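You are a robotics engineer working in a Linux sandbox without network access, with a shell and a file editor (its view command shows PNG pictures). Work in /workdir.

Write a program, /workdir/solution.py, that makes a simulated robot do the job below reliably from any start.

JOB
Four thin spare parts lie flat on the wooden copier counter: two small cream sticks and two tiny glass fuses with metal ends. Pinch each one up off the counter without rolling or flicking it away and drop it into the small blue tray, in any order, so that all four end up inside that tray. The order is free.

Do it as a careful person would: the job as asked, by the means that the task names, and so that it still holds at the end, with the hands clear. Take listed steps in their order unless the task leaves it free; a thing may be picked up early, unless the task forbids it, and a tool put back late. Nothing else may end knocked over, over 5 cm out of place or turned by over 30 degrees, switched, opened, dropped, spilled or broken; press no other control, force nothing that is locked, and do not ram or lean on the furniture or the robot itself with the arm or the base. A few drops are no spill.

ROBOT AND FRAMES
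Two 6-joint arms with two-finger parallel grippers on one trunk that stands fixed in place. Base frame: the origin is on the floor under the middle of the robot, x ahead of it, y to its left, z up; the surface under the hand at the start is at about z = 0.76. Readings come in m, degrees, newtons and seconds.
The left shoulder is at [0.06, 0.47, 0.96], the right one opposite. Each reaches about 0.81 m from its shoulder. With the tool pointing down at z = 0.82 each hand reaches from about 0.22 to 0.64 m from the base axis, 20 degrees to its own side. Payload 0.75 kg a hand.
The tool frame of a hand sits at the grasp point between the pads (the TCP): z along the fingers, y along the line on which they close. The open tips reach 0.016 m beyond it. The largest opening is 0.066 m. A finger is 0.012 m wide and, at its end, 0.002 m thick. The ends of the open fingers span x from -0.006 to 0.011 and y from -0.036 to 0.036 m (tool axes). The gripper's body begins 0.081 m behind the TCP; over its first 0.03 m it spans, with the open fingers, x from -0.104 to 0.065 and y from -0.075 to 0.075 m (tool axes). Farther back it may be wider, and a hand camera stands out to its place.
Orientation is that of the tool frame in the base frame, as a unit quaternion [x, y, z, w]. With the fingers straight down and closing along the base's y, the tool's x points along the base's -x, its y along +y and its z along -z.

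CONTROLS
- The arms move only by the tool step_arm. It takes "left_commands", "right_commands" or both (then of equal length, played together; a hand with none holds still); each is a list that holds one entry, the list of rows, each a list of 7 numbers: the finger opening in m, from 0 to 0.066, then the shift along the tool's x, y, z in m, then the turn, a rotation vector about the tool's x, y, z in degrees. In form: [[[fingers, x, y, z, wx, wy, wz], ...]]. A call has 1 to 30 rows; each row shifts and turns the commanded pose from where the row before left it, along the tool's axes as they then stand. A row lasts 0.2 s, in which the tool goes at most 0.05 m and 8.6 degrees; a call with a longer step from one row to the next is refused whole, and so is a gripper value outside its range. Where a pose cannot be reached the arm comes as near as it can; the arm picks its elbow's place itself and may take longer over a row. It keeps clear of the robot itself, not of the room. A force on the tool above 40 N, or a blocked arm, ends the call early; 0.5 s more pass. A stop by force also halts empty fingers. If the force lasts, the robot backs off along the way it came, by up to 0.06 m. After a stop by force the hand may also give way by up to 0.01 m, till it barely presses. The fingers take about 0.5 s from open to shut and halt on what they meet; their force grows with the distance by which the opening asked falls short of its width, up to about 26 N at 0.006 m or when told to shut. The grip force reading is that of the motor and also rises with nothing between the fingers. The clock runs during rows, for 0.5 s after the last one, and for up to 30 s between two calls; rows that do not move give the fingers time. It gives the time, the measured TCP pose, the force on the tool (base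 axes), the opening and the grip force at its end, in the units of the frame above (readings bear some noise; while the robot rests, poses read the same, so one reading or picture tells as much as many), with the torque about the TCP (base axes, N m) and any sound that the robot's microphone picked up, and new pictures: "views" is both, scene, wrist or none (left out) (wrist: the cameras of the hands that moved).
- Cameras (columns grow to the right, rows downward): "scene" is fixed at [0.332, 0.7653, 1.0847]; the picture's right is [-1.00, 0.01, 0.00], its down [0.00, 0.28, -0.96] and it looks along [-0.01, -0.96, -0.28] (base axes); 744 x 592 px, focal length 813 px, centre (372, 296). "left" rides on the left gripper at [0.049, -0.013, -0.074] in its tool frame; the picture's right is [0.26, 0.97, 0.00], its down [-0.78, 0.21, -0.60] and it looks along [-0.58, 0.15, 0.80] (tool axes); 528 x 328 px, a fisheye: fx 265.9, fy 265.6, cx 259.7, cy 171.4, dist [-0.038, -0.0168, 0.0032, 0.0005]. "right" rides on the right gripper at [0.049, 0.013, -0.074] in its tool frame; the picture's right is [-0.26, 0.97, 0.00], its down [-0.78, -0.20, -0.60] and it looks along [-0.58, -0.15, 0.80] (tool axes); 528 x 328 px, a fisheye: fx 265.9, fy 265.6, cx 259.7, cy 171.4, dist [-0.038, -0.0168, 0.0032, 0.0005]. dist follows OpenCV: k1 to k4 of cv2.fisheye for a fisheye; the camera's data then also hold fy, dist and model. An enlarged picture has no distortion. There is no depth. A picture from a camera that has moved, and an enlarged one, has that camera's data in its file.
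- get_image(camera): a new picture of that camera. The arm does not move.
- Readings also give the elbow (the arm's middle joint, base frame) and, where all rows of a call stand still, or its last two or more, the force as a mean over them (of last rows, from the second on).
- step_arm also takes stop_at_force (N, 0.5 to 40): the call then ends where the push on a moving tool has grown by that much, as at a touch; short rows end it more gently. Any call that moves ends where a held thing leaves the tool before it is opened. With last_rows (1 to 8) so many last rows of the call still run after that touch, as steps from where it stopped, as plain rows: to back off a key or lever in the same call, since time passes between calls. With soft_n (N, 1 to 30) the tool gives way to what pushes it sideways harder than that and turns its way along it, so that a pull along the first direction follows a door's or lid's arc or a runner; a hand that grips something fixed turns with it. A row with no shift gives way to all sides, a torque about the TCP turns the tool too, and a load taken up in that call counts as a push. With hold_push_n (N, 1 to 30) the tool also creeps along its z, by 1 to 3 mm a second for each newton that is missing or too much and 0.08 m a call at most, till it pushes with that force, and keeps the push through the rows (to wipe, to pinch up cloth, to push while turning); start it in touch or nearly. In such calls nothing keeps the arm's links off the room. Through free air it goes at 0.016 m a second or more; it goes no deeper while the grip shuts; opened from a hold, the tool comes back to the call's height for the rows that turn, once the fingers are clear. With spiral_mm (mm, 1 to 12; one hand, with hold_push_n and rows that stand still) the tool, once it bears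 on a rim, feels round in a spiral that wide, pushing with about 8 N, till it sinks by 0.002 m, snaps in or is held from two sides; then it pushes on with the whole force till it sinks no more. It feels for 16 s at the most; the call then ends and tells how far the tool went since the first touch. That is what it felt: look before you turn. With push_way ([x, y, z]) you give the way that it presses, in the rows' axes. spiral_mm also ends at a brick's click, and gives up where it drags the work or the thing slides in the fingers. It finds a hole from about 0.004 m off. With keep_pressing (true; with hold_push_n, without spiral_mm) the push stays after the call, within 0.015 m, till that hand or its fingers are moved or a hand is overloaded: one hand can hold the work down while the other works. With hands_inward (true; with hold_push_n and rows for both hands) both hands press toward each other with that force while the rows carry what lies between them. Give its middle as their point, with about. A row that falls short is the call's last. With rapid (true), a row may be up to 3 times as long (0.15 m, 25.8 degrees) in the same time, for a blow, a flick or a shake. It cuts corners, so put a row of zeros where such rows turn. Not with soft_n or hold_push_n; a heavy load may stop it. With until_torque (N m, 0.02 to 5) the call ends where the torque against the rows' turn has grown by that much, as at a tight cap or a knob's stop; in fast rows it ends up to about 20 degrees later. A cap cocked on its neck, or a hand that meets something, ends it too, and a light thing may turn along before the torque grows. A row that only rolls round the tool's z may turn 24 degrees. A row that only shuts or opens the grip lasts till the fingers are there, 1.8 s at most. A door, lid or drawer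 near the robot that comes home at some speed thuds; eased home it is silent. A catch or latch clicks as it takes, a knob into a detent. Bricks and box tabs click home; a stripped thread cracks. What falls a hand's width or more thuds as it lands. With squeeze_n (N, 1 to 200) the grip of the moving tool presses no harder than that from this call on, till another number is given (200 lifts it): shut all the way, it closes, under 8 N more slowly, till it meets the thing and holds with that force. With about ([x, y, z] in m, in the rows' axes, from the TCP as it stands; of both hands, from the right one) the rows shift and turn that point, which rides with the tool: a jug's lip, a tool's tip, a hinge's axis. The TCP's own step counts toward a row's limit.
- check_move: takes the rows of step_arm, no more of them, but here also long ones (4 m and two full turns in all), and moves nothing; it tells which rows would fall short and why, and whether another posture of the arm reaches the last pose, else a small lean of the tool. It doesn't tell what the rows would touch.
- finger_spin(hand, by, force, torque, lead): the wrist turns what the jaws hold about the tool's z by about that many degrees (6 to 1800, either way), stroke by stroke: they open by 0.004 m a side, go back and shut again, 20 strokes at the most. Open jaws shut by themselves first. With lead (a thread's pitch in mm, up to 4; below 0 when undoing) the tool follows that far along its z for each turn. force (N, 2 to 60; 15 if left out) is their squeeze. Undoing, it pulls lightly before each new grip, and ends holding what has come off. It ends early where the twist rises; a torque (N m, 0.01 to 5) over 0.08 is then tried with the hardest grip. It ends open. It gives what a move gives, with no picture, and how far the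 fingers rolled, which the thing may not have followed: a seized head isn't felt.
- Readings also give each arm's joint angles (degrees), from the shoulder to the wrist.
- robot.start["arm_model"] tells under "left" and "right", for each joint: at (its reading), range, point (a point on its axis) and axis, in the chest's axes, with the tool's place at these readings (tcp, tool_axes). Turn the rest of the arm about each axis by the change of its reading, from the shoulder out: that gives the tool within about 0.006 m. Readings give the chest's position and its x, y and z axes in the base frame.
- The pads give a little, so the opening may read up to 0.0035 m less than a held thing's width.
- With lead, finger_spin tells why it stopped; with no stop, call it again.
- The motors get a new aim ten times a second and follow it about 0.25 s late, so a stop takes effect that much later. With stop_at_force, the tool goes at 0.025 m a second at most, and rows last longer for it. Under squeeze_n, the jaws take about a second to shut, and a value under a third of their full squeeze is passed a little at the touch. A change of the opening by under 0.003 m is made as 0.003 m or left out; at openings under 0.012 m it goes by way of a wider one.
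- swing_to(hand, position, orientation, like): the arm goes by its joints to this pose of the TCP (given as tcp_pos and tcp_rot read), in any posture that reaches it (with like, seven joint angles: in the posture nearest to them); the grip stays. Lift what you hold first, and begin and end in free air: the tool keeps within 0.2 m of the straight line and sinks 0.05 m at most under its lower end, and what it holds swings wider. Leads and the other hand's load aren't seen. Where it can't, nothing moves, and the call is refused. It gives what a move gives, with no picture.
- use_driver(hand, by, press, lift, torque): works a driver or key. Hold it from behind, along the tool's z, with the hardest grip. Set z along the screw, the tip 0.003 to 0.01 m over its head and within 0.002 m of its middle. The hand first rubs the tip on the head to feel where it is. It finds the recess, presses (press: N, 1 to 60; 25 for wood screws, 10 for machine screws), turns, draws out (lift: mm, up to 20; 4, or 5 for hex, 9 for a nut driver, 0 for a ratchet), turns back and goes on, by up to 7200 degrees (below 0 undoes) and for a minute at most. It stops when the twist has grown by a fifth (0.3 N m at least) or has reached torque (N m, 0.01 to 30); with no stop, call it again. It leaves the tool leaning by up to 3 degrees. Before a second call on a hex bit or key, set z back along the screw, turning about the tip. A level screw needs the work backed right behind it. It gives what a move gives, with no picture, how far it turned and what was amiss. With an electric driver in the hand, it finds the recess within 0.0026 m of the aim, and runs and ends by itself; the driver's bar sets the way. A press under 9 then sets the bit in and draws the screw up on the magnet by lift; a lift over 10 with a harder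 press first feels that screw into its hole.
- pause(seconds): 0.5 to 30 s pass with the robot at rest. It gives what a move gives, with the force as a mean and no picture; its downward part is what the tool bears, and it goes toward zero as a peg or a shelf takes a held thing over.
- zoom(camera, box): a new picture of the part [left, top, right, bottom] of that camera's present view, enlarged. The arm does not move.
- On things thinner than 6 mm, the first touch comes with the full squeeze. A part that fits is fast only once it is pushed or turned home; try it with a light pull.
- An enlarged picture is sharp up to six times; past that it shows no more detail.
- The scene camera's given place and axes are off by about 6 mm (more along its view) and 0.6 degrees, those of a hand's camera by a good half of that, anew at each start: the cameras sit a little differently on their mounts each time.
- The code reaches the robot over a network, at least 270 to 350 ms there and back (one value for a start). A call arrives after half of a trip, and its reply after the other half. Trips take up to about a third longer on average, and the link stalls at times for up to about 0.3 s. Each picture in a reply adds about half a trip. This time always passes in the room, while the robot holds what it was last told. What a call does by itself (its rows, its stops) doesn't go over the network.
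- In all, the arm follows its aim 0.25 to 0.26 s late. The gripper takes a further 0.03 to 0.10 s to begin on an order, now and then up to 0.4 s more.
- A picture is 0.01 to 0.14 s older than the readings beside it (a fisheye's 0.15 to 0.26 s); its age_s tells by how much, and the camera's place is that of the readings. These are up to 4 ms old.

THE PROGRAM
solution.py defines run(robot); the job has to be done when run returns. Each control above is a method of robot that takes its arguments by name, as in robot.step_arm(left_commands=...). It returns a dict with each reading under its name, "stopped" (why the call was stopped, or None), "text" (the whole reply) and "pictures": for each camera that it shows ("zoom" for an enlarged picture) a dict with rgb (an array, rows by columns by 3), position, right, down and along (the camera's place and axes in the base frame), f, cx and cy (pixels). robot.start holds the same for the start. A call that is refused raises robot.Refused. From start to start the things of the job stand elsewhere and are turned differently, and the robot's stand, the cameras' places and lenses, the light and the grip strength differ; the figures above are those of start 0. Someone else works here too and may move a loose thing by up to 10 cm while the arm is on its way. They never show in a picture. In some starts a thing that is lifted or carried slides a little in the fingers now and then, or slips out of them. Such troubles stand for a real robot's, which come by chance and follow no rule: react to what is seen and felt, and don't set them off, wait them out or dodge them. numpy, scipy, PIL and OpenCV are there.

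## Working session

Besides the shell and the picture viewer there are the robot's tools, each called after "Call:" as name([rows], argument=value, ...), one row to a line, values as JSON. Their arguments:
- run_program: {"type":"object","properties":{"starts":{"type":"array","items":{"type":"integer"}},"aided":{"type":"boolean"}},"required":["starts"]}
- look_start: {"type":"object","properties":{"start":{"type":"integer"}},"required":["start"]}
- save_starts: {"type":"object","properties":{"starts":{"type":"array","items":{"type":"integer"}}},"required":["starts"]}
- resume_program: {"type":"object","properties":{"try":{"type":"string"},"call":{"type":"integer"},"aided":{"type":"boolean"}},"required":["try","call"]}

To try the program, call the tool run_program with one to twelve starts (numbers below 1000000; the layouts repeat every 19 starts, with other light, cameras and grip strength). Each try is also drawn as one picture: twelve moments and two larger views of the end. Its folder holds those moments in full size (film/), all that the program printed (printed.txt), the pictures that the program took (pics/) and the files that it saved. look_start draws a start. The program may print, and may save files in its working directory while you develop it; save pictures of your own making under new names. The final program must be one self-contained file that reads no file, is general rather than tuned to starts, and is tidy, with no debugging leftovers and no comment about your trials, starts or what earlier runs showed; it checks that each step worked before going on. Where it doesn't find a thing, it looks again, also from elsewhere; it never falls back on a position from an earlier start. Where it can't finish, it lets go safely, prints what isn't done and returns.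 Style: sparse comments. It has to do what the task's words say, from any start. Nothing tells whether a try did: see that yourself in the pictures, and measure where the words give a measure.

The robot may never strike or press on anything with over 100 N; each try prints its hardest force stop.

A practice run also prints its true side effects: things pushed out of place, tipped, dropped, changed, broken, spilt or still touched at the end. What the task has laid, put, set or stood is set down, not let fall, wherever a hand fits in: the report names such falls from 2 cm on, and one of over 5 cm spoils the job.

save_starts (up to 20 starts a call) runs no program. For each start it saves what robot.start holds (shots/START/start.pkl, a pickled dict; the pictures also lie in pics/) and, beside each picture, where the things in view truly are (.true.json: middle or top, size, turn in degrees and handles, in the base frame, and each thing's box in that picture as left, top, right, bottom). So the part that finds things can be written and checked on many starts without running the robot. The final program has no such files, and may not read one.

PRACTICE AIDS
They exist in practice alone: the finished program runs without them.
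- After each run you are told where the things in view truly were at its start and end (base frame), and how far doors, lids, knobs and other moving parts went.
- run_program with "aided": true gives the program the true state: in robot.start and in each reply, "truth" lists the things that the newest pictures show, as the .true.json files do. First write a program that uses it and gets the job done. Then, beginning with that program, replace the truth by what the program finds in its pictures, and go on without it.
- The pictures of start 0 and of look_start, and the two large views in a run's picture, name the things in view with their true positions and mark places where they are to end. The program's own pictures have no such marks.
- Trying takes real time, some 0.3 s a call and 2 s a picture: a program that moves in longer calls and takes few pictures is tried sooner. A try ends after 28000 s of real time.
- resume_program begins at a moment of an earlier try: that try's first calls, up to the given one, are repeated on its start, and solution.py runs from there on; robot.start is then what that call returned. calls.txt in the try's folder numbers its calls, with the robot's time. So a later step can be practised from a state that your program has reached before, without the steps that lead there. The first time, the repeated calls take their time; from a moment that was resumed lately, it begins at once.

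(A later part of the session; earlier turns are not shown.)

```bash
cd /workdir; cat build.sh; wc -l src/*.py; cat src/a_head.py src/b_vision.py
```

```text
#!/bin/bash
cd /workdir
if [ "$1" = final ]; then cat src/*.py | grep -v "part.dbg" > solution.py; else cat src/*.py $1 dev/z_debug.py > solution.py; fi
python3 -c "import solution" && wc -l solution.py
  151 src/a_head.py
  359 src/b_vision.py
  179 src/c_arm.py
  125 src/d_plan.py
  260 src/e_job.py
 1074 total
"""Pinch two sticks and two fuses off the counter and drop them into the blue tray.

The tray is the gauge for each hand's camera, the fingertips are measured in the
same camera, and every pinch is lined up by sight and finished by touch.
"""
from contextlib import suppress
from dataclasses import dataclass
from itertools import product

import cv2
import numpy as np
from scipy.ndimage import binary_erosion, distance_transform_edt
from scipy.optimize import least_squares
from scipy.spatial.transform import Rotation as Rot

COUNTER = 0.76
AREA = np.array([[0.22, -0.50], [0.72, 0.46]])
PARTS = 4
SIZES = {"stick": np.array([0.040, 0.008, 0.004]), "fuse": np.array([0.032, 0.0065, 0.0065])}
TRAY_HALF = np.array([0.065, 0.050])
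TRAY_CORNER, TRAY_WALL, TRAY_FLOOR, TRAY_RIM = 0.008, 0.008, 0.004, 0.020

OPEN, SQUEEZES = 0.066, (10, 20)
TRAVEL, CARRY = 0.12, 0.045
EASY_REACH, FULL_REACH = 0.555, 0.584
UPPER_ARM, FOREARM, HAND = 0.3059, 0.2999, 0.1997
PINCH_POINT = np.array([0.005, 0.0, 0.016])
# How far each joint rests from its command after rising and after falling, and the least turn back that counts.
LAG_RISING = np.radians([-0.13, -1.9, -0.45, -0.1, 0.0, -0.07])
LAG_FALLING = np.radians([0.17, 0.35, 0.05, 0.1, 0.3, 0.3])
REVERSAL = np.radians([0.12, 0.6, 0.8, 0.5, 0.5, 0.5])
# Round by round: where the left hand hovers to search (x, y, height, yaw), and how doubtful a find may be.
ROUNDS = [([(0.34, 0.10, 0.22, 0.0), (0.34, 0.28, 0.22, 0.0)], 0.75),
          ([(0.42, 0.15, 0.20, 0.0), (0.42, 0.32, 0.20, 0.0)], 0.9),
          ([(0.50, 0.06, 0.18, -0.6), (0.33, 0.04, 0.20, -0.9), (0.33, 0.22, 0.20, -0.6), (0.46, 0.34, 0.20, 0.5)], 1.1),
          ([(0.40, 0.06, 0.18, 0.4), (0.52, 0.20, 0.18, 0.0), (0.34, 0.36, 0.18, 0.4)], 1.4)]
# Heights that a thing beside a part may have, and how likely each one is taken to be.
CLUTTER = ((0.04, 1.0), (0.07, 0.3), (0.095, 0.15))
UP = np.array([0.0, 0.0, 1.0])
DOWN = Rot.from_quat([0, 1, 0, 0])


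class Setback(Exception):
    """A step didn't work out."""


def unit(angle):
    return np.stack([np.cos(angle), np.sin(angle)], -1)


def turn2(angle):
    return np.array([unit(angle), unit(angle + np.pi / 2)]).T


def swing(angle):
    return Rot.from_rotvec(np.multiply.outer(angle, UP))


def wrap(angle, period=2 * np.pi):
    return (angle + period / 2) % period - period / 2


def above(xy, height=0.0):
    xy = np.asarray(xy, float)
    return np.concatenate([xy, np.full(xy.shape[:-1] + (1,), COUNTER + height)], -1)


def grid(centre, half, step, yaw=0.0):
    u, v = (np.arange(-round(h / step), round(h / step) + 1) * step for h in half)
    return centre + np.dstack(np.meshgrid(u, v, indexing="ij")) @ turn2(yaw).T


def box_distance(xy, centre, yaw, half, corner=0.0):
    """Signed distance from points to a rounded rectangle."""
    d = np.abs((xy - centre) @ turn2(yaw)) - half + corner
    return np.linalg.norm(np.maximum(d, 0), axis=-1) + np.minimum(d.max(-1), 0) - corner


def hull_distance(corners, points):
    """Signed distance from points to the convex hull of the corners."""
    a = corners[cv2.convexHull(corners.astype(np.float32), returnPoints=False)[:, 0]]
    edge = np.roll(a, -1, 0) - a
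    length = np.linalg.norm(edge, axis=1)
    keep = length > 1e-6 * length.max()
    normal = edge[keep, ::-1] * [1, -1] / length[keep, None]
    return (points @ normal.T - (a[keep] * normal).sum(1)).max(-1)


def finger_points(opening, side, heights):
    """Points on one finger, in the hand frame (the tool's axes, origin between the tips)."""
    return np.array([[x, side * (opening / 2 + y), -h] for h in heights
                     for x in np.linspace(0.005 + 0.17 * h, -0.005 - min(0.5 * h, 0.035), 4)
                     for y in (0.1 * h, 0.0015 + min(0.5 * h, 0.028))])


@dataclass(eq=False)
class Part:
    xy: np.ndarray
    yaw: float
    kind: str
    misfit: float = 0.0
    level: float = 0.0

    @property
    def size(self):
        return SIZES[self.kind]

    def distance(self, xy):
        return box_distance(xy, self.xy, self.yaw, self.size[:2] / 2)

    def points(self):
        outline = np.array(list(product(np.linspace(-0.5, 0.5, 7), (-0.5, 0.5)))) * self.size[:2]
        return above(self.xy + outline @ turn2(self.yaw).T, self.level)


@dataclass
class Try:
    arm: object
    xy: np.ndarray
    yaw: float = np.nan


@dataclass(eq=False)
class Tray:
    xy: np.ndarray
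    yaw: float

    def distance(self, xy):
        return box_distance(xy, self.xy, self.yaw, TRAY_HALF, TRAY_CORNER)

    def shift(self, other):
        """About how far its corners lie from those of another pose."""
        return np.linalg.norm(self.xy - other.xy) + 0.05 * abs(wrap(self.yaw - other.yaw, np.pi))

    def place(self, part):
        """A part given in the tray's frame, in the base frame."""
        return Part(self.xy + turn2(self.yaw) @ part.xy, self.yaw + part.yaw, part.kind)

    def bears(self, part):
        """Whether the part's middle is over the rim."""
        return abs(self.distance(part.xy) + TRAY_WALL / 2) < 0.007

    def hull(self):
        points = []
        for z, inset in ((0, 0.0026), (0.0008, 0.0008), (0.0026, 0), (0.0174, 0), (0.0192, 0.0008), (0.02, 0.0026)):
            for k, signs in enumerate(((1, 1), (-1, 1), (-1, -1), (1, -1))):
                arc = unit(np.pi / 2 * (k + np.linspace(0, 1, 5))) * (TRAY_CORNER - inset)
                points.append(above(self.xy + (signs * (TRAY_HALF - TRAY_CORNER) + arc) @ turn2(self.yaw).T, z))
        return np.vstack(points)


class View:
    """A picture with its camera's pose; 'fingers' are point sets that hide the room."""

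    def __init__(self, picture, position=None, axes=None, fingers=()):
        self.picture, self.rgb, self.fingers = picture, picture["rgb"], fingers
        self.position = np.array(picture["position"]) if position is None else position
        self.axes = np.array([picture[k] for k in ("right", "down", "along")]).T if axes is None else axes

    def project(self, points):
        p, q = self.picture, (points - self.position) @ self.axes
        r = np.maximum(np.hypot(q[..., 0], q[..., 1]), 1e-9)
        if p.get("model") == "fisheye":
            angle = np.minimum(np.arctan2(r, q[..., 2]), 1.4)
            scale = angle * (1 + sum(k * angle ** (2 * i + 2) for i, k in enumerate(p["dist"]))) / r
        else:
            scale = 1 / np.maximum(q[..., 2], 1e-3)
        return q[..., :2] * scale[..., None] * [p["f"], p.get("fy", p["f"])] + [p["cx"], p["cy"]]

    def lowered(self, level):
        """The view in which this level stands in for the counter."""
        return View(self.picture, self.position - UP * level, self.axes, [f - UP * level for f in self.fingers])

    def rays(self, points):
        q = (points - self.position) @ self.axes
        return q[..., :2] / np.maximum(q[..., 2:], 1e-3)

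    def sample(self, points):
        """Colours at a grid of points, and which of them the camera really sees."""
        uv, rays = self.project(points), self.rays(points)
        seen = ((uv > 1) & (uv < np.array(self.rgb.shape[1::-1]) - 1)).all(-1) & (np.linalg.norm(rays, axis=-1) < 1.5)
        for finger in self.fingers:
            seen &= hull_distance(self.rays(finger), rays) > 0.01
        return pixels(self.rgb, uv), seen

    def box(self, points):
        """The part of the picture that holds these points."""
        uv, size = self.project(points), np.array(self.rgb.shape[1::-1])
        low = np.clip(uv.min(0), 0, size - 40)
        return [int(k) for k in (*low, *np.clip(uv.max(0), low + 40, size))]


def pixels(image, uv):
    uv = (uv - 0.5).astype(np.float32)
    return cv2.remap(image.astype(np.float32), uv[..., 0], uv[..., 1], cv2.INTER_LINEAR,
                     borderMode=cv2.BORDER_REPLICATE)


def is_blue(rgb):
    return (rgb[..., 2] > 1.35 * rgb[..., 0] + 6) & (rgb[..., 2] > 1.2 * rgb[..., 1])


def is_wood(rgb):
    r, g, b = np.moveaxis(rgb, -1, 0)
    return (b < 0.55 * r) & (g < 0.8 * r) & (g > b) & (r > 45)


def top_view(view, xy, height=0.003):
    """Brightness (played down, as shadows change it), blue over red and green over red on a level grid."""
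    rgb, seen = view.sample(above(xy, height))
    r, g, b = np.moveaxis(np.log(rgb + 10), -1, 0)
    image = np.stack([0.15 * (r + g + b), b - r, g - r], -1)
    if seen.any():
        image[~seen] = np.median(image[seen], 0)
    return image, seen


def bar_response(image):
    """How much a short pale bar at each millimetre differs from what lies on its four sides."""
    size = image.shape[1::-1]
    side = int(np.hypot(*size)) + 1
    best, best_yaw = np.zeros((2,) + image.shape[:2], np.float32)
    for yaw in range(0, 180, 10):
        warp = cv2.getRotationMatrix2D(((size[0] - 1) / 2, (size[1] - 1) / 2), -yaw, 1)
        warp[:, 2] += (side - np.array(size)) / 2
        turned = cv2.warpAffine(image, warp, (side, side), borderMode=cv2.BORDER_REPLICATE)
        core, flank, end = (cv2.blur(turned, k) for k in ((5, 19), (2, 19), (5, 3)))
        flanks = [np.roll(flank, k, 1) for k in (-7, 6)]
        sides = [np.linalg.norm(core - f, axis=-1) for f in flanks]
        ends = [np.linalg.norm(core - np.roll(end, k, 0), axis=-1) for k in (-23, 23)]
        score = np.minimum(np.minimum(*sides), 0.7 * np.minimum(*ends) + 0.3 * np.maximum(*ends))
        on_wood = np.logical_or(*((f[..., 1] < core[..., 1] - 0.2) & (core[..., 0] > f[..., 0] - 0.03) for f in flanks))
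        score *= on_wood & (core[..., 1] > -0.8) & (core[..., 1] < 0)
        score = cv2.warpAffine(score, warp, size, flags=cv2.INTER_LINEAR | cv2.WARP_INVERSE_MAP)
        best_yaw[score > best] = np.radians(yaw)
        best = np.maximum(best, score)
    return best, best_yaw


def edge_pair(profile, step):
    """Middle and spacing of the two edges of a pale band at the profile's centre."""
    smooth = cv2.GaussianBlur(profile, (1, 0), 0, sigmaY=0.0004 / step)
    slope = np.gradient(smooth, axis=0)
    into, out = (np.linalg.norm(slope, axis=1) * np.where(way * slope.sum(1) > 0, 1, 0.3) for way in (1, -1))
    at = (np.arange(len(profile)) - (len(profile) - 1) / 2) * step
    spacing, middle = at[None] - at[:, None], (at[None] + at[:, None]) / 2
    score = (np.outer(into, out) + 1e-9) * ((spacing >= 0.003) & (spacing <= 0.014) & (abs(middle) <= 0.003))
    i = np.unravel_index(score.argmax(), score.shape)
    return middle[i], spacing[i]


def measure_part(view, xy, yaw, kind=None, step=0.00025):
    """Exact pose and kind of a bar, and how far it is from the size and colour of that kind."""
    def patch():
        return top_view(view, grid(xy, (0.03, 0.012), step, yaw))

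    def span(middle, at, half):
        return slice(middle + round((at - half) / step), middle + round((at + half) / step) + 1)

    m, n, arm = round(0.03 / step), round(0.012 / step), 0.005
    for _ in range(4):
        image, seen = patch()
        (a, wa), (b, wb) = (edge_pair(image[span(m, s, arm)].mean(0), step) for s in (-arm, arm))
        xy, yaw, width = xy + unit(yaw + np.pi / 2) * (a + b) / 2, yaw + 0.4 * (b - a) / arm, (wa + wb) / 2
        image, seen = patch()
        along = image[:, span(n, 0, 0.0015)].mean(1)
        flanks = [image[:, span(n, s * (width / 2 + 0.002), 0.0005)].mean(1) for s in (-1, 1)]
        contrast = np.minimum(*(np.linalg.norm(along - f, axis=1) for f in flanks))
        full, body = np.median(contrast[span(m, 0, 0.006)]), np.median(along[span(m, 0, 0.006)], 0)
        changes = np.cumsum(np.linalg.norm(along - body, axis=1) > 0.15)
        inside = np.where(changes == changes[m], 1, np.minimum(contrast / max(full, 0.05), 1)) - 0.45
        low, high = m - np.cumsum(inside[m::-1]).argmax(), m + np.cumsum(inside[m:]).argmax()
        xy, length = xy + unit(yaw) * ((low + high) / 2 - m) * step, (high - low) * step
        arm = float(np.clip(length / 4 - 0.001, 0.004, 0.008))
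    ground = min((np.median(f, 0) for f in flanks), key=lambda colour: colour[1])
    red = (body[0] - ground[0]) / 0.45 - (body[1:] - ground[1:]).sum() / 3
    ray = above(xy) - view.position
    lengthwise, crosswise = ray[:2] @ turn2(yaw) / -ray[2]
    plain = (changes == changes[m]).sum() * step
    hidden = [not seen[span(end, 0, 0.001), n].all() for end in np.clip([low, high], 4, 2 * m - 4)]
    part = Part(xy, wrap(yaw, np.pi), kind or ("stick" if red + 20 * (plain - 0.03) > 0.32 else "fuse"))
    size, fuse = part.size, part.kind == "fuse"
    # Seen aslant, the near end face adds to the length; metal ends may mirror the wood and be lost.
    missing, end_face = size[0] - length, size[2] * abs(lengthwise)
    if any(hidden) and 0 < missing < 0.6 * size[0]:
        part.xy = xy + unit(yaw) * (hidden[1] - hidden[0]) * missing / 2
        missing = min(missing, 0.004)
    else:
        part.xy = xy - unit(yaw) * np.sign(lengthwise) * np.clip(missing + end_face, 0, end_face) / 2
        missing = max(missing - 0.002 * fuse, -missing - end_face, 0)
    apparent = 0.006 * np.hypot(1, crosswise) if fuse else size[1] + size[2] * abs(crosswise)
    blur = np.linalg.norm(ray) / view.picture["f"]
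    mottled = image[span(m, 0, 0.007), span(n, 0, 0.0015), 0].std() / (0.25 if fuse else 0.11)
    part.misfit = max(missing / (0.005 + 3 * blur), abs(width - apparent) / (0.002 + 2 * blur), mottled,
                      0.3 / max(full, 0.01), abs(body[1] + 0.33) / 0.3, -red / 0.3, (0.0055 - width) / 0.0015)
    part.dbg = (length * 1000, width * 1000, full, red, body[1], ground[1], hidden[0] + hidden[1], mottled, plain * 1000, abs(lengthwise), max(np.linalg.norm(along[span(m, s, 0.002)] - body, axis=1).mean() for s in (-0.013, 0.013)))
    return part


def sharp_edges(image, seen):
    slopes = np.gradient(cv2.GaussianBlur(image * np.float32([2, 1, 1]), (0, 0), 0.8), axis=(0, 1))
    edges = np.linalg.norm(np.concatenate(slopes, -1), axis=-1) > 0.075
    return edges & (cv2.erode(seen.astype(np.uint8), np.ones((7, 7))) > 0)


def find_parts(view, centre, half, kind=None, level=0.0):
    """The bars that lie beside bare counter; the test is milder where a known kind is followed."""
    view, xy = view.lowered(level), grid(centre, half, 0.001)
    image, seen = top_view(view, xy)
    response, yaws = bar_response(image)
    response[~seen] = 0
    bare = seen & (image[..., 1] < -0.6) & ~sharp_edges(image, seen)
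    bare = 0.001 * cv2.distanceTransform(np.pad(bare, 1).astype(np.uint8), cv2.DIST_L2, 5)[1:-1, 1:-1]
    parts = []
    for _ in range(40):
        i = np.unravel_index(response.argmax(), response.shape)
        if response[i] < 0.22:
            break
        part = measure_part(view, xy[i], float(yaws[i]), kind)
        part.level = level
        response[box_distance(xy, xy[i], yaws[i], np.array([0.016, 0.004])) < 0] = 0
        if not kind:
            part.misfit = max(part.misfit, 0.01 / bare[part.distance(xy) < bare + 0.005].max(initial=0.001))
        part.dbg += (1000 * bare[part.distance(xy) < bare + 0.005].max(initial=0),)
        if part.misfit < (1.5 if kind else 1) and all(p.distance(part.xy) > 0.001 for p in parts):
            parts.append(part)
            response[part.distance(xy) < 0.001] = 0
    return parts


def match_tray(view, guess=None, step=0.002):
    """Rough pose of the tray from its colour; what the camera can't see is left to the guess."""
    xy = grid(AREA.mean(0), np.ptp(AREA, axis=0) / 2, step)
    rgb, seen = view.sample(above(xy, TRAY_RIM / 2))
    blue = is_blue(rgb) & seen
    if blue.sum() * step ** 2 < 0.002:
        return None
    evidence = blue.astype(np.float32) - (is_wood(rgb) & seen)
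    local, best = grid(np.zeros(2), (0.082, 0.082), step), (0.15, None)
    for yaw in np.radians(np.arange(-88, 92, 4)) + (guess.yaw if guess else 0):
        shape = (Tray(np.zeros(2), yaw).distance(local) < 0).astype(np.float32)
        score = cv2.filter2D(evidence, -1, shape / shape.sum(), borderType=cv2.BORDER_CONSTANT)
        if guess:
            score -= 0.5 * np.minimum(np.linalg.norm(xy - guess.xy, axis=-1), 0.1)
            score -= 0.02 * abs(wrap(yaw - guess.yaw, np.pi))
        i = np.unravel_index(score.argmax(), score.shape)
        if score[i] > best[0]:
            best = score[i], Tray(xy[i], yaw)
    return best[1]


def tray_outline(view, tray):
    """Pixels where the tray's blue meets the counter."""
    blue = cv2.morphologyEx(is_blue(view.rgb.astype(np.float32)).astype(np.uint8), cv2.MORPH_OPEN, np.ones((3, 3)))
    corners = view.project(tray.hull())
    contours = [c[:, 0] + 0.5 for c in cv2.findContours(blue, cv2.RETR_EXTERNAL, cv2.CHAIN_APPROX_NONE)[0]
                if len(c) > 40 and hull_distance(corners, c[:, 0].mean(0)) < 0]
    if not contours:
        return np.zeros((0, 2))
    points = np.vstack(contours)
    tangent = np.vstack([np.roll(c, -4, 0) - np.roll(c, 4, 0) for c in contours])
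    normal = tangent[:, ::-1] * [-1, 1] / np.maximum(np.linalg.norm(tangent, axis=1), 1)[:, None]
    convex = hull_distance(points, points) > -3
    points, normal = points[convex][::3], normal[convex][::3]
    across = pixels(view.rgb, points[:, None] + np.linspace(-4, 4, 33)[:, None] * normal[:, None])
    blueness = across[..., 2] - across[..., 0]
    inner, outer = blueness[:, :3].mean(1), blueness[:, -3:].mean(1)
    share = np.clip((blueness - outer[:, None]) / np.maximum(inner - outer, 1)[:, None], 0, 1)
    points = points + normal * (0.25 * (share.sum(1) - 0.5) - 4)[:, None]
    framed = ((points > 5) & (points < np.array(blue.shape[::-1]) - 5)).all(1)
    return points[framed & (inner > 10) & (outer < -30)]


def robust_fit(residuals, start):
    for loss, scale in (("soft_l1", 2.0), ("cauchy", 0.4)):
        fit = least_squares(residuals, start, loss=loss, f_scale=scale, x_scale=0.01, max_nfev=60)
        start = fit.x
    return fit


def find_tray(view, guess=None):
    rough = match_tray(view, guess)
    outline = tray_outline(view, rough) if rough else ()
    if len(outline) < 20:
        return None

    def tray(x):
        return Tray(rough.xy + x[:2], rough.yaw + 10 * x[2])

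    def residuals(x):
        return np.r_[hull_distance(view.project(tray(x).hull()), outline), 100 * x]

    turns = [0] if guess else np.radians([0, 60, -60]) / 10
    return tray(min((robust_fit(residuals, [0, 0, turn]) for turn in turns), key=lambda fit: fit.cost).x)


def gauge_by_tray(view, pivot, rough):
    """The camera's tilt about the pivot, its rise and the tray that explain the outline; None if unclear."""
    outline = tray_outline(view, rough)
    if len(outline) < 100:
        return None

    def model(x):
        tilt = Rot.from_rotvec([5 * x[0], 5 * x[1], 0])
        position = pivot + tilt.apply(view.position - pivot) + UP * x[2]
        return tilt, View(view.picture, position, tilt.as_matrix() @ view.axes), Tray(rough.xy + x[3:5], rough.yaw + 10 * x[5])

    def residuals(x):
        _, camera, tray = model(x)
        return hull_distance(camera.project(tray.hull()), outline)

    fit = robust_fit(residuals, np.zeros(6))
    tilt, camera, tray = model(fit.x)
    fitted = outline[np.abs(fit.fun) < 0.8]
    if len(fitted) < 0.7 * len(outline) or tilt.magnitude() > 0.2 or abs(fit.x[2]) > 0.03:
        return None
    middles = camera.project(above(tray.xy + unit(np.arange(4) * np.pi / 2) * TRAY_HALF @ turn2(tray.yaw).T, TRAY_RIM))
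    gaps = np.linalg.norm(middles[:, None] - fitted, axis=-1).min(1)
    sides = (gaps < 0.3 * np.linalg.norm(middles[1] - middles[3])).sum()
    return (tilt, fit.x[2], tray) if sides >= 3 else None


def tray_contents(view, tray, step=0.001):
    """The parts that lie in the tray, in the tray's frame."""
    local = grid(np.zeros(2), TRAY_HALF - 0.004, step)
    floor = above(tray.xy + local @ turn2(tray.yaw).T, TRAY_FLOOR + 0.003)
    rgb, seen = view.sample(floor)
    seen &= hull_distance(view.rays(tray.hull()), view.rays(floor)) < -0.01
    if not seen.any():
        return []
    blueness = np.log((rgb[..., 2] + 10) / (rgb[..., 0] + 10))
    pale = (seen & (blueness < 0.35 * np.median(blueness[seen]))).astype(np.float32)
    unexplained, around, parts = pale.copy(), grid(np.zeros(2), (0.022, 0.022), step), []
    yaws = np.radians(np.arange(0, 180, 5))

    def cover(*half):
        bars = (np.float32(box_distance(around, np.zeros(2), yaw, np.array(half)) <= 0) for yaw in yaws)
        image = unexplained + 0.3 * pale
        return np.array([cv2.filter2D(image, -1, bar / bar.sum(), borderType=cv2.BORDER_CONSTANT) for bar in bars])

    while len(parts) < PARTS:
        core = cover(0.016, 0.002)
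        score = np.where(core > 0.9, core + cover(0.021, 0.005), 0)
        if not score.any():
            break
        k, i, j = np.unravel_index(score.argmax(), score.shape)
        parts.append(Part(local[i, j], yaws[k], "stick"))
        unexplained[parts[-1].distance(local) < 0.002] = 0
    return parts


def lens_by_fingertips(view, opening, step=0.0001):
    """The camera's place in the hand frame, from a view posed in that frame; None if unclear."""
    corners = []
    for side in (-1, 1):
        corner = np.array([0.005, side * opening / 2])
        plane = grid(corner, (0.018, 0.018), step)
        rgb, seen = view.sample(np.dstack([plane, np.zeros(plane.shape[:2])]))
        wedge = finger_points(opening, side, (0, 0.03)) - view.position
        wedge = view.position[:2] - wedge[:, :2] * view.position[2] / wedge[:, 2:]
        local = grid(corner, (0.007, 0.007), step)
        distance = hull_distance(wedge, local)
        band = (np.abs(distance) < 0.0008) & (np.linalg.norm(local - corner, axis=-1) < 0.007)
        outside, inside = band & (distance > 0), band & (distance <= 0)
        shape = (outside / outside.sum() - inside / inside.sum()).astype(np.float32)
        score = cv2.matchTemplate(np.log(rgb.max(-1) + 10), shape, cv2.TM_CCORR)
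        i = np.unravel_index(score.argmax(), score.shape)
        centre = tuple(k + len(shape) // 2 for k in i)
        if score[i] < 0.4 or not seen[centre]:
            return None
        corners.append(plane[centre])
    scale = opening / (corners[1][1] - corners[0][1])
    position = np.r_[0.005, 0, 0] - (np.r_[np.mean(corners, 0), 0] - view.position) * scale
    level = abs(corners[1][0] - corners[0][0]) < 0.0005 + 0.02 * opening
    return position if level and np.linalg.norm(position - view.position) < 0.014 else None


class Clutter:
    """The bare counter round a part, up to the first sharp edge that isn't the tray's or a part's."""
    HALF, STEP = 0.07, 0.001

    def __init__(self, view, centre, parts, tray):
        self.centre = centre
        xy = grid(centre, (self.HALF, self.HALF), self.STEP)
        image, seen = top_view(view, xy, 0.0)
        edges = sharp_edges(image, seen) & (hull_distance(view.rays(tray.hull()), view.rays(above(xy))) > 0.03)
        for part in parts:
            edges &= part.distance(xy) > 0.005
        edges = cv2.dilate(edges.astype(np.uint8), np.ones((2, 2)))
        middle = len(xy) // 2
        spokes = middle + np.arange(2 * middle)[:, None] * unit(np.radians(np.arange(360)))[:, None]
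        hits = cv2.remap(edges, *np.float32(spokes).transpose(2, 0, 1), cv2.INTER_NEAREST)
        hits[:, -1] = 1
        free = cv2.fillPoly(np.zeros_like(edges), [np.int32(spokes[np.arange(360), hits.argmax(1)].round())], 1)
        nearest_seen = distance_transform_edt(~binary_erosion(seen, iterations=4), return_indices=True)[1]
        free &= free[tuple(nearest_seen)]
        inner, outer = (cv2.distanceTransform(mask, cv2.DIST_L2, 5) for mask in (free, 1 - free))
        self.map = np.clip(inner - outer, -middle, middle) * self.STEP

    def room(self, xy):
        i = np.clip(np.rint((xy - self.centre + self.HALF) / self.STEP).astype(int), 0, len(self.map) - 1)
        return self.map[i[..., 0], i[..., 1]]

    def blocks(self, start, goal):
        """Whether the way leads closer to something than it starts."""
        way = np.linspace(start[:2], goal[:2], 60)
        room = self.room(way[np.abs(way - self.centre).max(1) < self.HALF])
        return len(room) > 0 and room.min() < min(room[0] - 0.003, 0.025)
```

```bash
cd /workdir; cat src/c_arm.py src/d_plan.py
```

```text
class Arm:
    """One arm. Its hand's pose is the true one: the readings, set right by the gauge."""

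    def __init__(self, robot, side):
        self.robot, self.side, self.sign = robot, side, 1 if side == "left" else -1
        self.shoulder = np.array([0.06, 0.47 * self.sign, 0.96])
        self.twist, self.rise = Rot.identity(), 0.0
        self.lens = np.array([0.049, -0.013 * self.sign, -0.0735]) - PINCH_POINT
        mount = Rot.align_vectors([[0.256 * self.sign, 0.9667, 0], [-0.577, 0.153 * self.sign, 0.802]], [[1, 0, 0], UP])
        self.mount = mount[0].as_matrix()
        self.way = np.zeros(6)
        self.picture = robot.start["pictures"][side]
        self.read(robot.start)
        self.command, self.opening = self.reading, OPEN
        self.tray, self.lens_found = None, False

    def read(self, reply):
        self.reading = np.array(reply[f"{self.side}_tcp_pos"]), Rot.from_quat(reply[f"{self.side}_tcp_rot"])
        self.width = reply[f"{self.side}_grip_width"]

    def wrist(self, position, rotation):
        return position - HAND * rotation.apply(UP) - self.shoulder

    def joints(self, position, rotation):
        x, y, z = self.wrist(position, rotation)
        reach = min(np.linalg.norm([x, y, z]), UPPER_ARM + FOREARM - 0.001)
        bend = np.arccos((reach ** 2 - UPPER_ARM ** 2 - FOREARM ** 2) / (2 * UPPER_ARM * FOREARM))
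        lift = np.arctan2(z, np.hypot(x, y)) + np.arctan2(FOREARM * np.sin(bend), UPPER_ARM + FOREARM * np.cos(bend))
        forearm = Rot.from_euler("ZY", [np.arctan2(y, x), bend - lift])
        wrist = (forearm.inv() * rotation * Rot.from_euler("y", -np.pi / 2)).as_euler("XYX")
        return np.array([np.arctan2(y, x), lift, bend, *wrist])

    def pose(self, joints):
        waist, lift, bend = joints[:3]
        out, up = UPPER_ARM * unit(lift) + FOREARM * unit(lift - bend)
        rotation = Rot.from_euler("ZY", [waist, bend - lift]) * Rot.from_euler("XYX", joints[3:])
        rotation = rotation * Rot.from_euler("y", np.pi / 2)
        return self.shoulder + np.r_[out * unit(waist), up] + HAND * rotation.apply(UP), rotation

    def error(self, position, rotation):
        """How the hand is turned from its reading; this swings along with the waist."""
        wrist = self.wrist(position, rotation)
        waist = swing(np.arctan2(wrist[..., 1], wrist[..., 0]))
        return waist * self.twist * waist.inv()

    def correct(self, turn, rise):
        wrist = self.wrist(*self.reading)
        waist = swing(np.arctan2(wrist[1], wrist[0]))
        self.twist, self.rise = waist.inv() * turn * waist * self.twist, self.rise + rise

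    def hand(self):
        rotation = self.error(*self.reading) * self.reading[1]
        return self.reading[0] + UP * self.rise + rotation.apply(PINCH_POINT), rotation

    def reading_for(self, tip, rotation):
        position, read = tip - UP * self.rise - rotation.apply(PINCH_POINT), rotation
        for _ in range(3):
            read = self.error(position, read).inv() * rotation
        return position, read

    def reach(self, tip, rotation):
        return np.linalg.norm(self.wrist(*self.reading_for(tip, rotation)), axis=-1)

    def bearing(self, point):
        return np.arctan2(point[..., 1] - self.shoulder[1], point[..., 0] - self.shoulder[0])

    def outward(self, tip, angle):
        """The turn that points the fingers away from the shoulder."""
        axis = swing(self.bearing(tip)).apply([0, -1, 0])
        return Rot.from_rotvec(axis * np.asarray(angle)[..., None])

    def eased(self, tip, rotation):
        """The rotation, leaned outward as far as an easy reach needs."""
        for angle in np.radians(np.arange(0, 50, 2)):
            leaned = self.outward(tip, angle) * rotation
            if self.reach(tip, leaned) < EASY_REACH:
                return leaned
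        raise Setback("it is out of reach")

    def follow(self, poses, opening=None, rest=0, **options):
        self.opening = self.opening if opening is None else float(np.clip(opening, 0, OPEN))
        rows, (position, rotation) = [], self.command
        for goal, goal_rotation in poses:
            shift, turn = goal - position, (rotation.inv() * goal_rotation).as_rotvec()
            count = int(max(np.linalg.norm(shift) / 0.045, np.linalg.norm(turn) / 0.14)) + 1
            for _ in range(count):
                rows.append([self.opening, *rotation.inv().apply(shift / count).tolist(), *np.degrees(turn / count).tolist()])
                rotation = rotation * Rot.from_rotvec(turn / count)
            position = goal
        rows += [[self.opening] + [0.0] * 6] * rest
        for first in range(0, len(rows), 30):
            reply = self.robot.step_arm(**{f"{self.side}_commands": [rows[first:first + 30]]}, **options)
            self.read(reply)
            if reply["stopped"]:
                self.command, self.way = self.reading, np.zeros(6)
                raise Setback(f"the {self.side} arm was stopped: {reply['stopped']}")
        self.command = position, rotation

    def move(self, tip, rotation, opening=None, pace=0.03):
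        """Go straight to a hand pose, leading each joint by the lag that its friction gives it."""
        ends = self.reading, self.reading_for(tip, rotation)
        first, last = (self.joints(*end) for end in ends)
        start, goal = (p + r.apply(PINCH_POINT) for p, r in ends)
        count = int(max(np.linalg.norm(goal - start) / pace, np.abs(last - first).max() / 0.12)) + 1
        poses, farthest, lag = [], first, first - self.joints(*self.command)
        for share in np.arange(1, count + 1) / count:
            turned = self.pose(first + share * (last - first))[1]
            joints = self.joints(start + share * (goal - start) - turned.apply(PINCH_POINT), turned)
            way = np.sign(joints - farthest)
            back = (way != self.way) & (np.abs(joints - farthest) > REVERSAL)
            self.way[back], lag[back] = way[back], np.where(way > 0, LAG_RISING, LAG_FALLING)[back]
            farthest = np.where(way == self.way, joints, farthest)
            poses.append(self.pose(joints - lag))
        self.follow(poses, opening, rest=int(count > 2))

    def sink(self, tip, rotation, depth):
        """A small step down that also makes up most of the sideways miss."""
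        now = self.hand()[0]
        self.move(now + np.r_[0.7 * (tip - now)[:2], -depth], rotation, pace=0.006)

    def ease_off(self, height):
        self.follow([(self.command[0] + UP * height, self.command[1])])

    def lift(self, height):
        tip, rotation = self.hand()
        if tip[2] < COUNTER + 0.025:
            clear = tip + rotation.apply(UP) * (COUNTER + 0.03 - tip[2]) / rotation.apply(UP)[2]
            self.move(clear, rotation, pace=0.008)
            tip = clear
        if tip[2] < COUNTER + height - 0.01:
            tip = above(tip[:2], height)
            self.move(tip, self.eased(tip, rotation), pace=0.02)

    def travel(self, tip, rotation, opening=None):
        """Go to a pose by way of a safe height."""
        self.lift(TRAVEL)
        over = above(tip[:2], max(TRAVEL, tip[2] - COUNTER))
        self.move(over, self.eased(over, rotation), opening)
        if abs(self.width - self.opening) > 0.004:
            self.follow([], rest=2)
        if tip[2] < over[2] - 0.002:
            self.move(tip, rotation, pace=0.02)

    def overlook(self, xy, height, yaw):
        """Hover with open fingers so that the camera has this spot in the clear part of its view."""
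        for angle in np.radians(np.arange(0, 50, 2)):
            rotation = self.outward(above(xy), angle) * swing(yaw) * DOWN
            ray, lens = rotation.apply([-0.3, 0, 1]), rotation.apply(self.lens)
            tip = above(xy - lens[:2] + ray[:2] * (height + lens[2]) / ray[2], height)
            if self.reach(tip, rotation) < EASY_REACH:
                return self.travel(tip, rotation, OPEN)
        raise Setback("it can't be looked at from above")

    def view(self, picture):
        tip, rotation = self.hand()
        knuckles = [[0.017, self.width / 2 + 0.055, -0.065], [-0.04, self.width / 2 + 0.055, -0.075]]
        fingers = [np.vstack([finger_points(self.width, side, (0, 0.056, 0.075)), np.multiply(knuckles, [1, side, 1])])
                   for side in (-1, 1)]
        return View(picture, tip + rotation.apply(self.lens), rotation.as_matrix() @ self.mount,
                    [tip + rotation.apply(finger) for finger in fingers])

    def zoom(self, points):
        reply = self.robot.zoom(camera=self.side, box=self.view(self.picture).box(points))
        return self.view(reply["pictures"]["zoom"])

    def look(self, xy, half):
        return self.zoom(above(grid(xy, np.broadcast_to(half, 2), np.min(half) / 2).reshape(-1, 2)))

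    def find_lens(self):
        if self.lens_found:
            return
        tip, rotation = self.hand()
        around = list(product((-0.016, 0.022), (-self.width / 2 - 0.016, self.width / 2 + 0.016), (0,)))
        picture = self.zoom(tip + rotation.apply(around)).picture
        lens = lens_by_fingertips(View(picture, self.lens, self.mount), self.width)
        if lens is not None:
            self.lens, self.lens_found = lens, True


def hand_points(opening):
    """Points on the fingers and under the rails and cameras, and the extra room that each one asks for."""
    heights = (0, 0.004, 0.008, 0.012, 0.016, 0.02, 0.026, 0.033, 0.042, 0.056, 0.075)
    body = [*product((-0.03, 0.03), (-0.078, 0, 0.078), (-0.09,)), *product((0.065,), (-0.035, 0.035), (-0.08,)),
            *product((-0.12,), (-0.06, 0.06), (-0.115,))]
    points = np.vstack([finger_points(opening, -1, heights), finger_points(opening, 1, heights), body])
    return points, -0.06 * points[:, 2]


def clearance(points, tray, parts=(), hollow=False):
    height = points[..., 2] - COUNTER
    beside = tray.distance(points[..., :2])
    gap = np.maximum(np.maximum(beside, -beside - TRAY_WALL) if hollow else beside, height - TRAY_RIM)
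    for part in parts:
        gap = np.minimum(gap, np.maximum(part.distance(points[..., :2]), height - part.size[2] - 0.004))
    return gap


def shortfall(gap, wanted):
    return np.maximum(wanted - gap, 0) / 0.001


def crowding(points, extra, clutter):
    """The cost of coming near things whose height isn't known."""
    room, cost = clutter.room(points[..., :2]), 0
    for height, weight in CLUTTER:
        gap = (np.maximum(room, points[..., 2] - COUNTER - height) - extra).min(1)
        cost += 30 * weight * np.log1p(0.005 * shortfall(gap, 0.005 * weight) ** 2)
    return cost


def strain(arm, tips, rotations):
    """The cost of reaching these poses; infinite where the arm can't."""
    reach = arm.reach(tips, rotations)
    ahead = rotations.apply([-1, 0, 0])
    spin = np.abs(wrap(np.arctan2(ahead[:, 1], ahead[:, 0]) - arm.bearing(tips)))
    outward, sideways, _ = swing(-arm.bearing(tips)).apply(rotations.apply(UP)).T
    cost = (outward / np.where(outward > 0, 0.35, 0.2)) ** 2 + (sideways / 0.3) ** 2
    cost += 0.5 * (spin / (np.pi / 2)) ** 2 + 0.1 * shortfall(-reach, -EASY_REACH)
    return np.where((reach < FULL_REACH) & (spin < np.radians(150)), cost, np.inf)


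@dataclass
class Pinch:
    yaw: float
    skew: float
    tilt: Rot
    offset: np.ndarray
    width: float
    opening: float
    cost: float

    def holds(self, width):
        return max(self.width - 0.006, 0.002) < width < self.width + 0.003

    def pose(self, part, height=0.0):
        """The hand's pose for this part, drawn back along the fingers to a height."""
        heading = swing(self.yaw + wrap(part.yaw - self.yaw, np.pi / 2))
        rotation = heading * self.tilt
        along = rotation.apply(UP)
        return above(part.xy) + heading.apply(self.offset) + along * height / along[2], rotation


def plan_pinch(arm, part, others, clutter=None, failed=()):
    """The best way to pinch a part, by its sides or by its ends, shunning the yaws that failed; None if none is safe."""
    best = None
    for skew, quarter, play in product((0, 0.2, -0.2, 0.4, -0.4, 0.7, -0.7), range(4), (0.014, 0.009)):
        yaw, by_ends = part.yaw + quarter * np.pi / 2, quarter % 2
        least = 3 * by_ends + 2 * (play < 0.01) + 10 * abs(skew) + 4 * sum(abs(wrap(yaw - f)) < 0.5 for f in failed)
        if (by_ends and skew) or (best and best.cost <= least):
            continue
        width = part.size[1 - by_ends]
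        opening = (width + play + 0.006 * by_ends) / np.cos(skew) + 0.01 * np.tan(abs(skew))
        shifts = np.linspace(-1, 1, 5) * 0.003 if by_ends else np.linspace(-1, 1, 7) * (part.size[0] / 2 - 0.008)
        most_roll = np.arcsin(0.8 * part.size[2] / (width + opening))
        lean, roll, shift = np.array(list(product(np.radians(np.arange(-30, 46, 5)),
                                                  np.linspace(-1, 1, 3 if by_ends else 5) * most_roll, shifts))).T
        tilts = swing(skew) * Rot.from_euler("YX", np.c_[-lean, roll]) * DOWN
        offsets = np.c_[np.outer(shift, [1, 0]) + np.outer(0.003 * np.clip(lean / 0.26, -1, 1), unit(skew)),
                        0.005 * np.abs(np.sin(lean)) + opening / 2 * np.abs(np.sin(roll))]
        tips, rotations = above(part.xy) + swing(yaw).apply(offsets), swing(yaw) * tilts
        cost = least + strain(arm, tips, rotations) + 2 * (roll / most_roll) ** 2
        cost += (1 + 3 * by_ends) * (shift / shifts[-1]) ** 2
        points, extra = hand_points(opening)
        sight = np.linspace(0.2 * arm.lens, arm.lens, 5)
        points, sight = (tips[:, None] + p @ rotations.as_matrix().transpose(0, 2, 1) for p in (points, sight))
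        gap = (clearance(points, arm.tray, others) - extra).min(1)
        cost += np.where(gap > -0.004, 0.5 * shortfall(gap, 0.005) ** 2, np.inf)
        if clutter:
            cost += crowding(points, extra, clutter) + 0.5 * crowding(sight, 0, clutter)
        i = cost.argmin()
        if cost[i] < (best.cost if best else np.inf):
            best = Pinch(yaw, skew, tilts[int(i)], offsets[i], width, opening, cost[i])
    return best


def plan_release(arm, held, opening, inside):
    """The hand's pose that has the held points just over a free spot of the tray's floor."""
    spots = grid(arm.tray.xy, TRAY_HALF - 0.025, 0.012, arm.tray.yaw).reshape(-1, 2)
    ahead = arm.hand()[1].apply([-1, 0, 0])
    now = np.arctan2(ahead[1], ahead[0])
    hand, extra = hand_points(opening)
    best = np.inf, None
    for yaw, lean in product(now + np.radians(np.arange(-180, 180, 15)), np.radians(np.arange(-10, 41, 5))):
        rotation = arm.outward(above(arm.tray.xy), lean) * swing(yaw) * DOWN
        load, points = rotation.apply(held), rotation.apply(hand)
        height = TRAY_FLOOR + 0.005 - min(load[:, 2].min(), points[:, 2].min())
        tips = above(spots - load[:, :2].mean(0), height)
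        cost = strain(arm, tips, Rot.concatenate([rotation] * len(tips)))
        cost += 200 * (height + load[:, 2].mean()) + 0.3 * abs(wrap(yaw - now))
        if cost.min() > best[0]:
            continue
        wall = np.minimum((clearance(tips[:, None] + points, arm.tray, hollow=True) - extra).min(1),
                          -TRAY_WALL - arm.tray.distance((tips[:, None] + load)[..., :2]).max(1))
        cost += np.where(wall > 0.002, 0.1 * shortfall(wall, 0.011) ** 2, np.inf)
        low = tips[:, None, :2] + np.vstack([load, points[hand[:, 2] == 0]])[:, :2]
        for part in inside:
            cost += 0.04 * shortfall(arm.tray.place(part).distance(low).min(1), 0.008) ** 2
        if cost.min() < best[0]:
            best = cost.min(), (tips[cost.argmin()], rotation)
    if best[1] is None:
        raise Setback("the tray is out of reach")
    return best[1]
```

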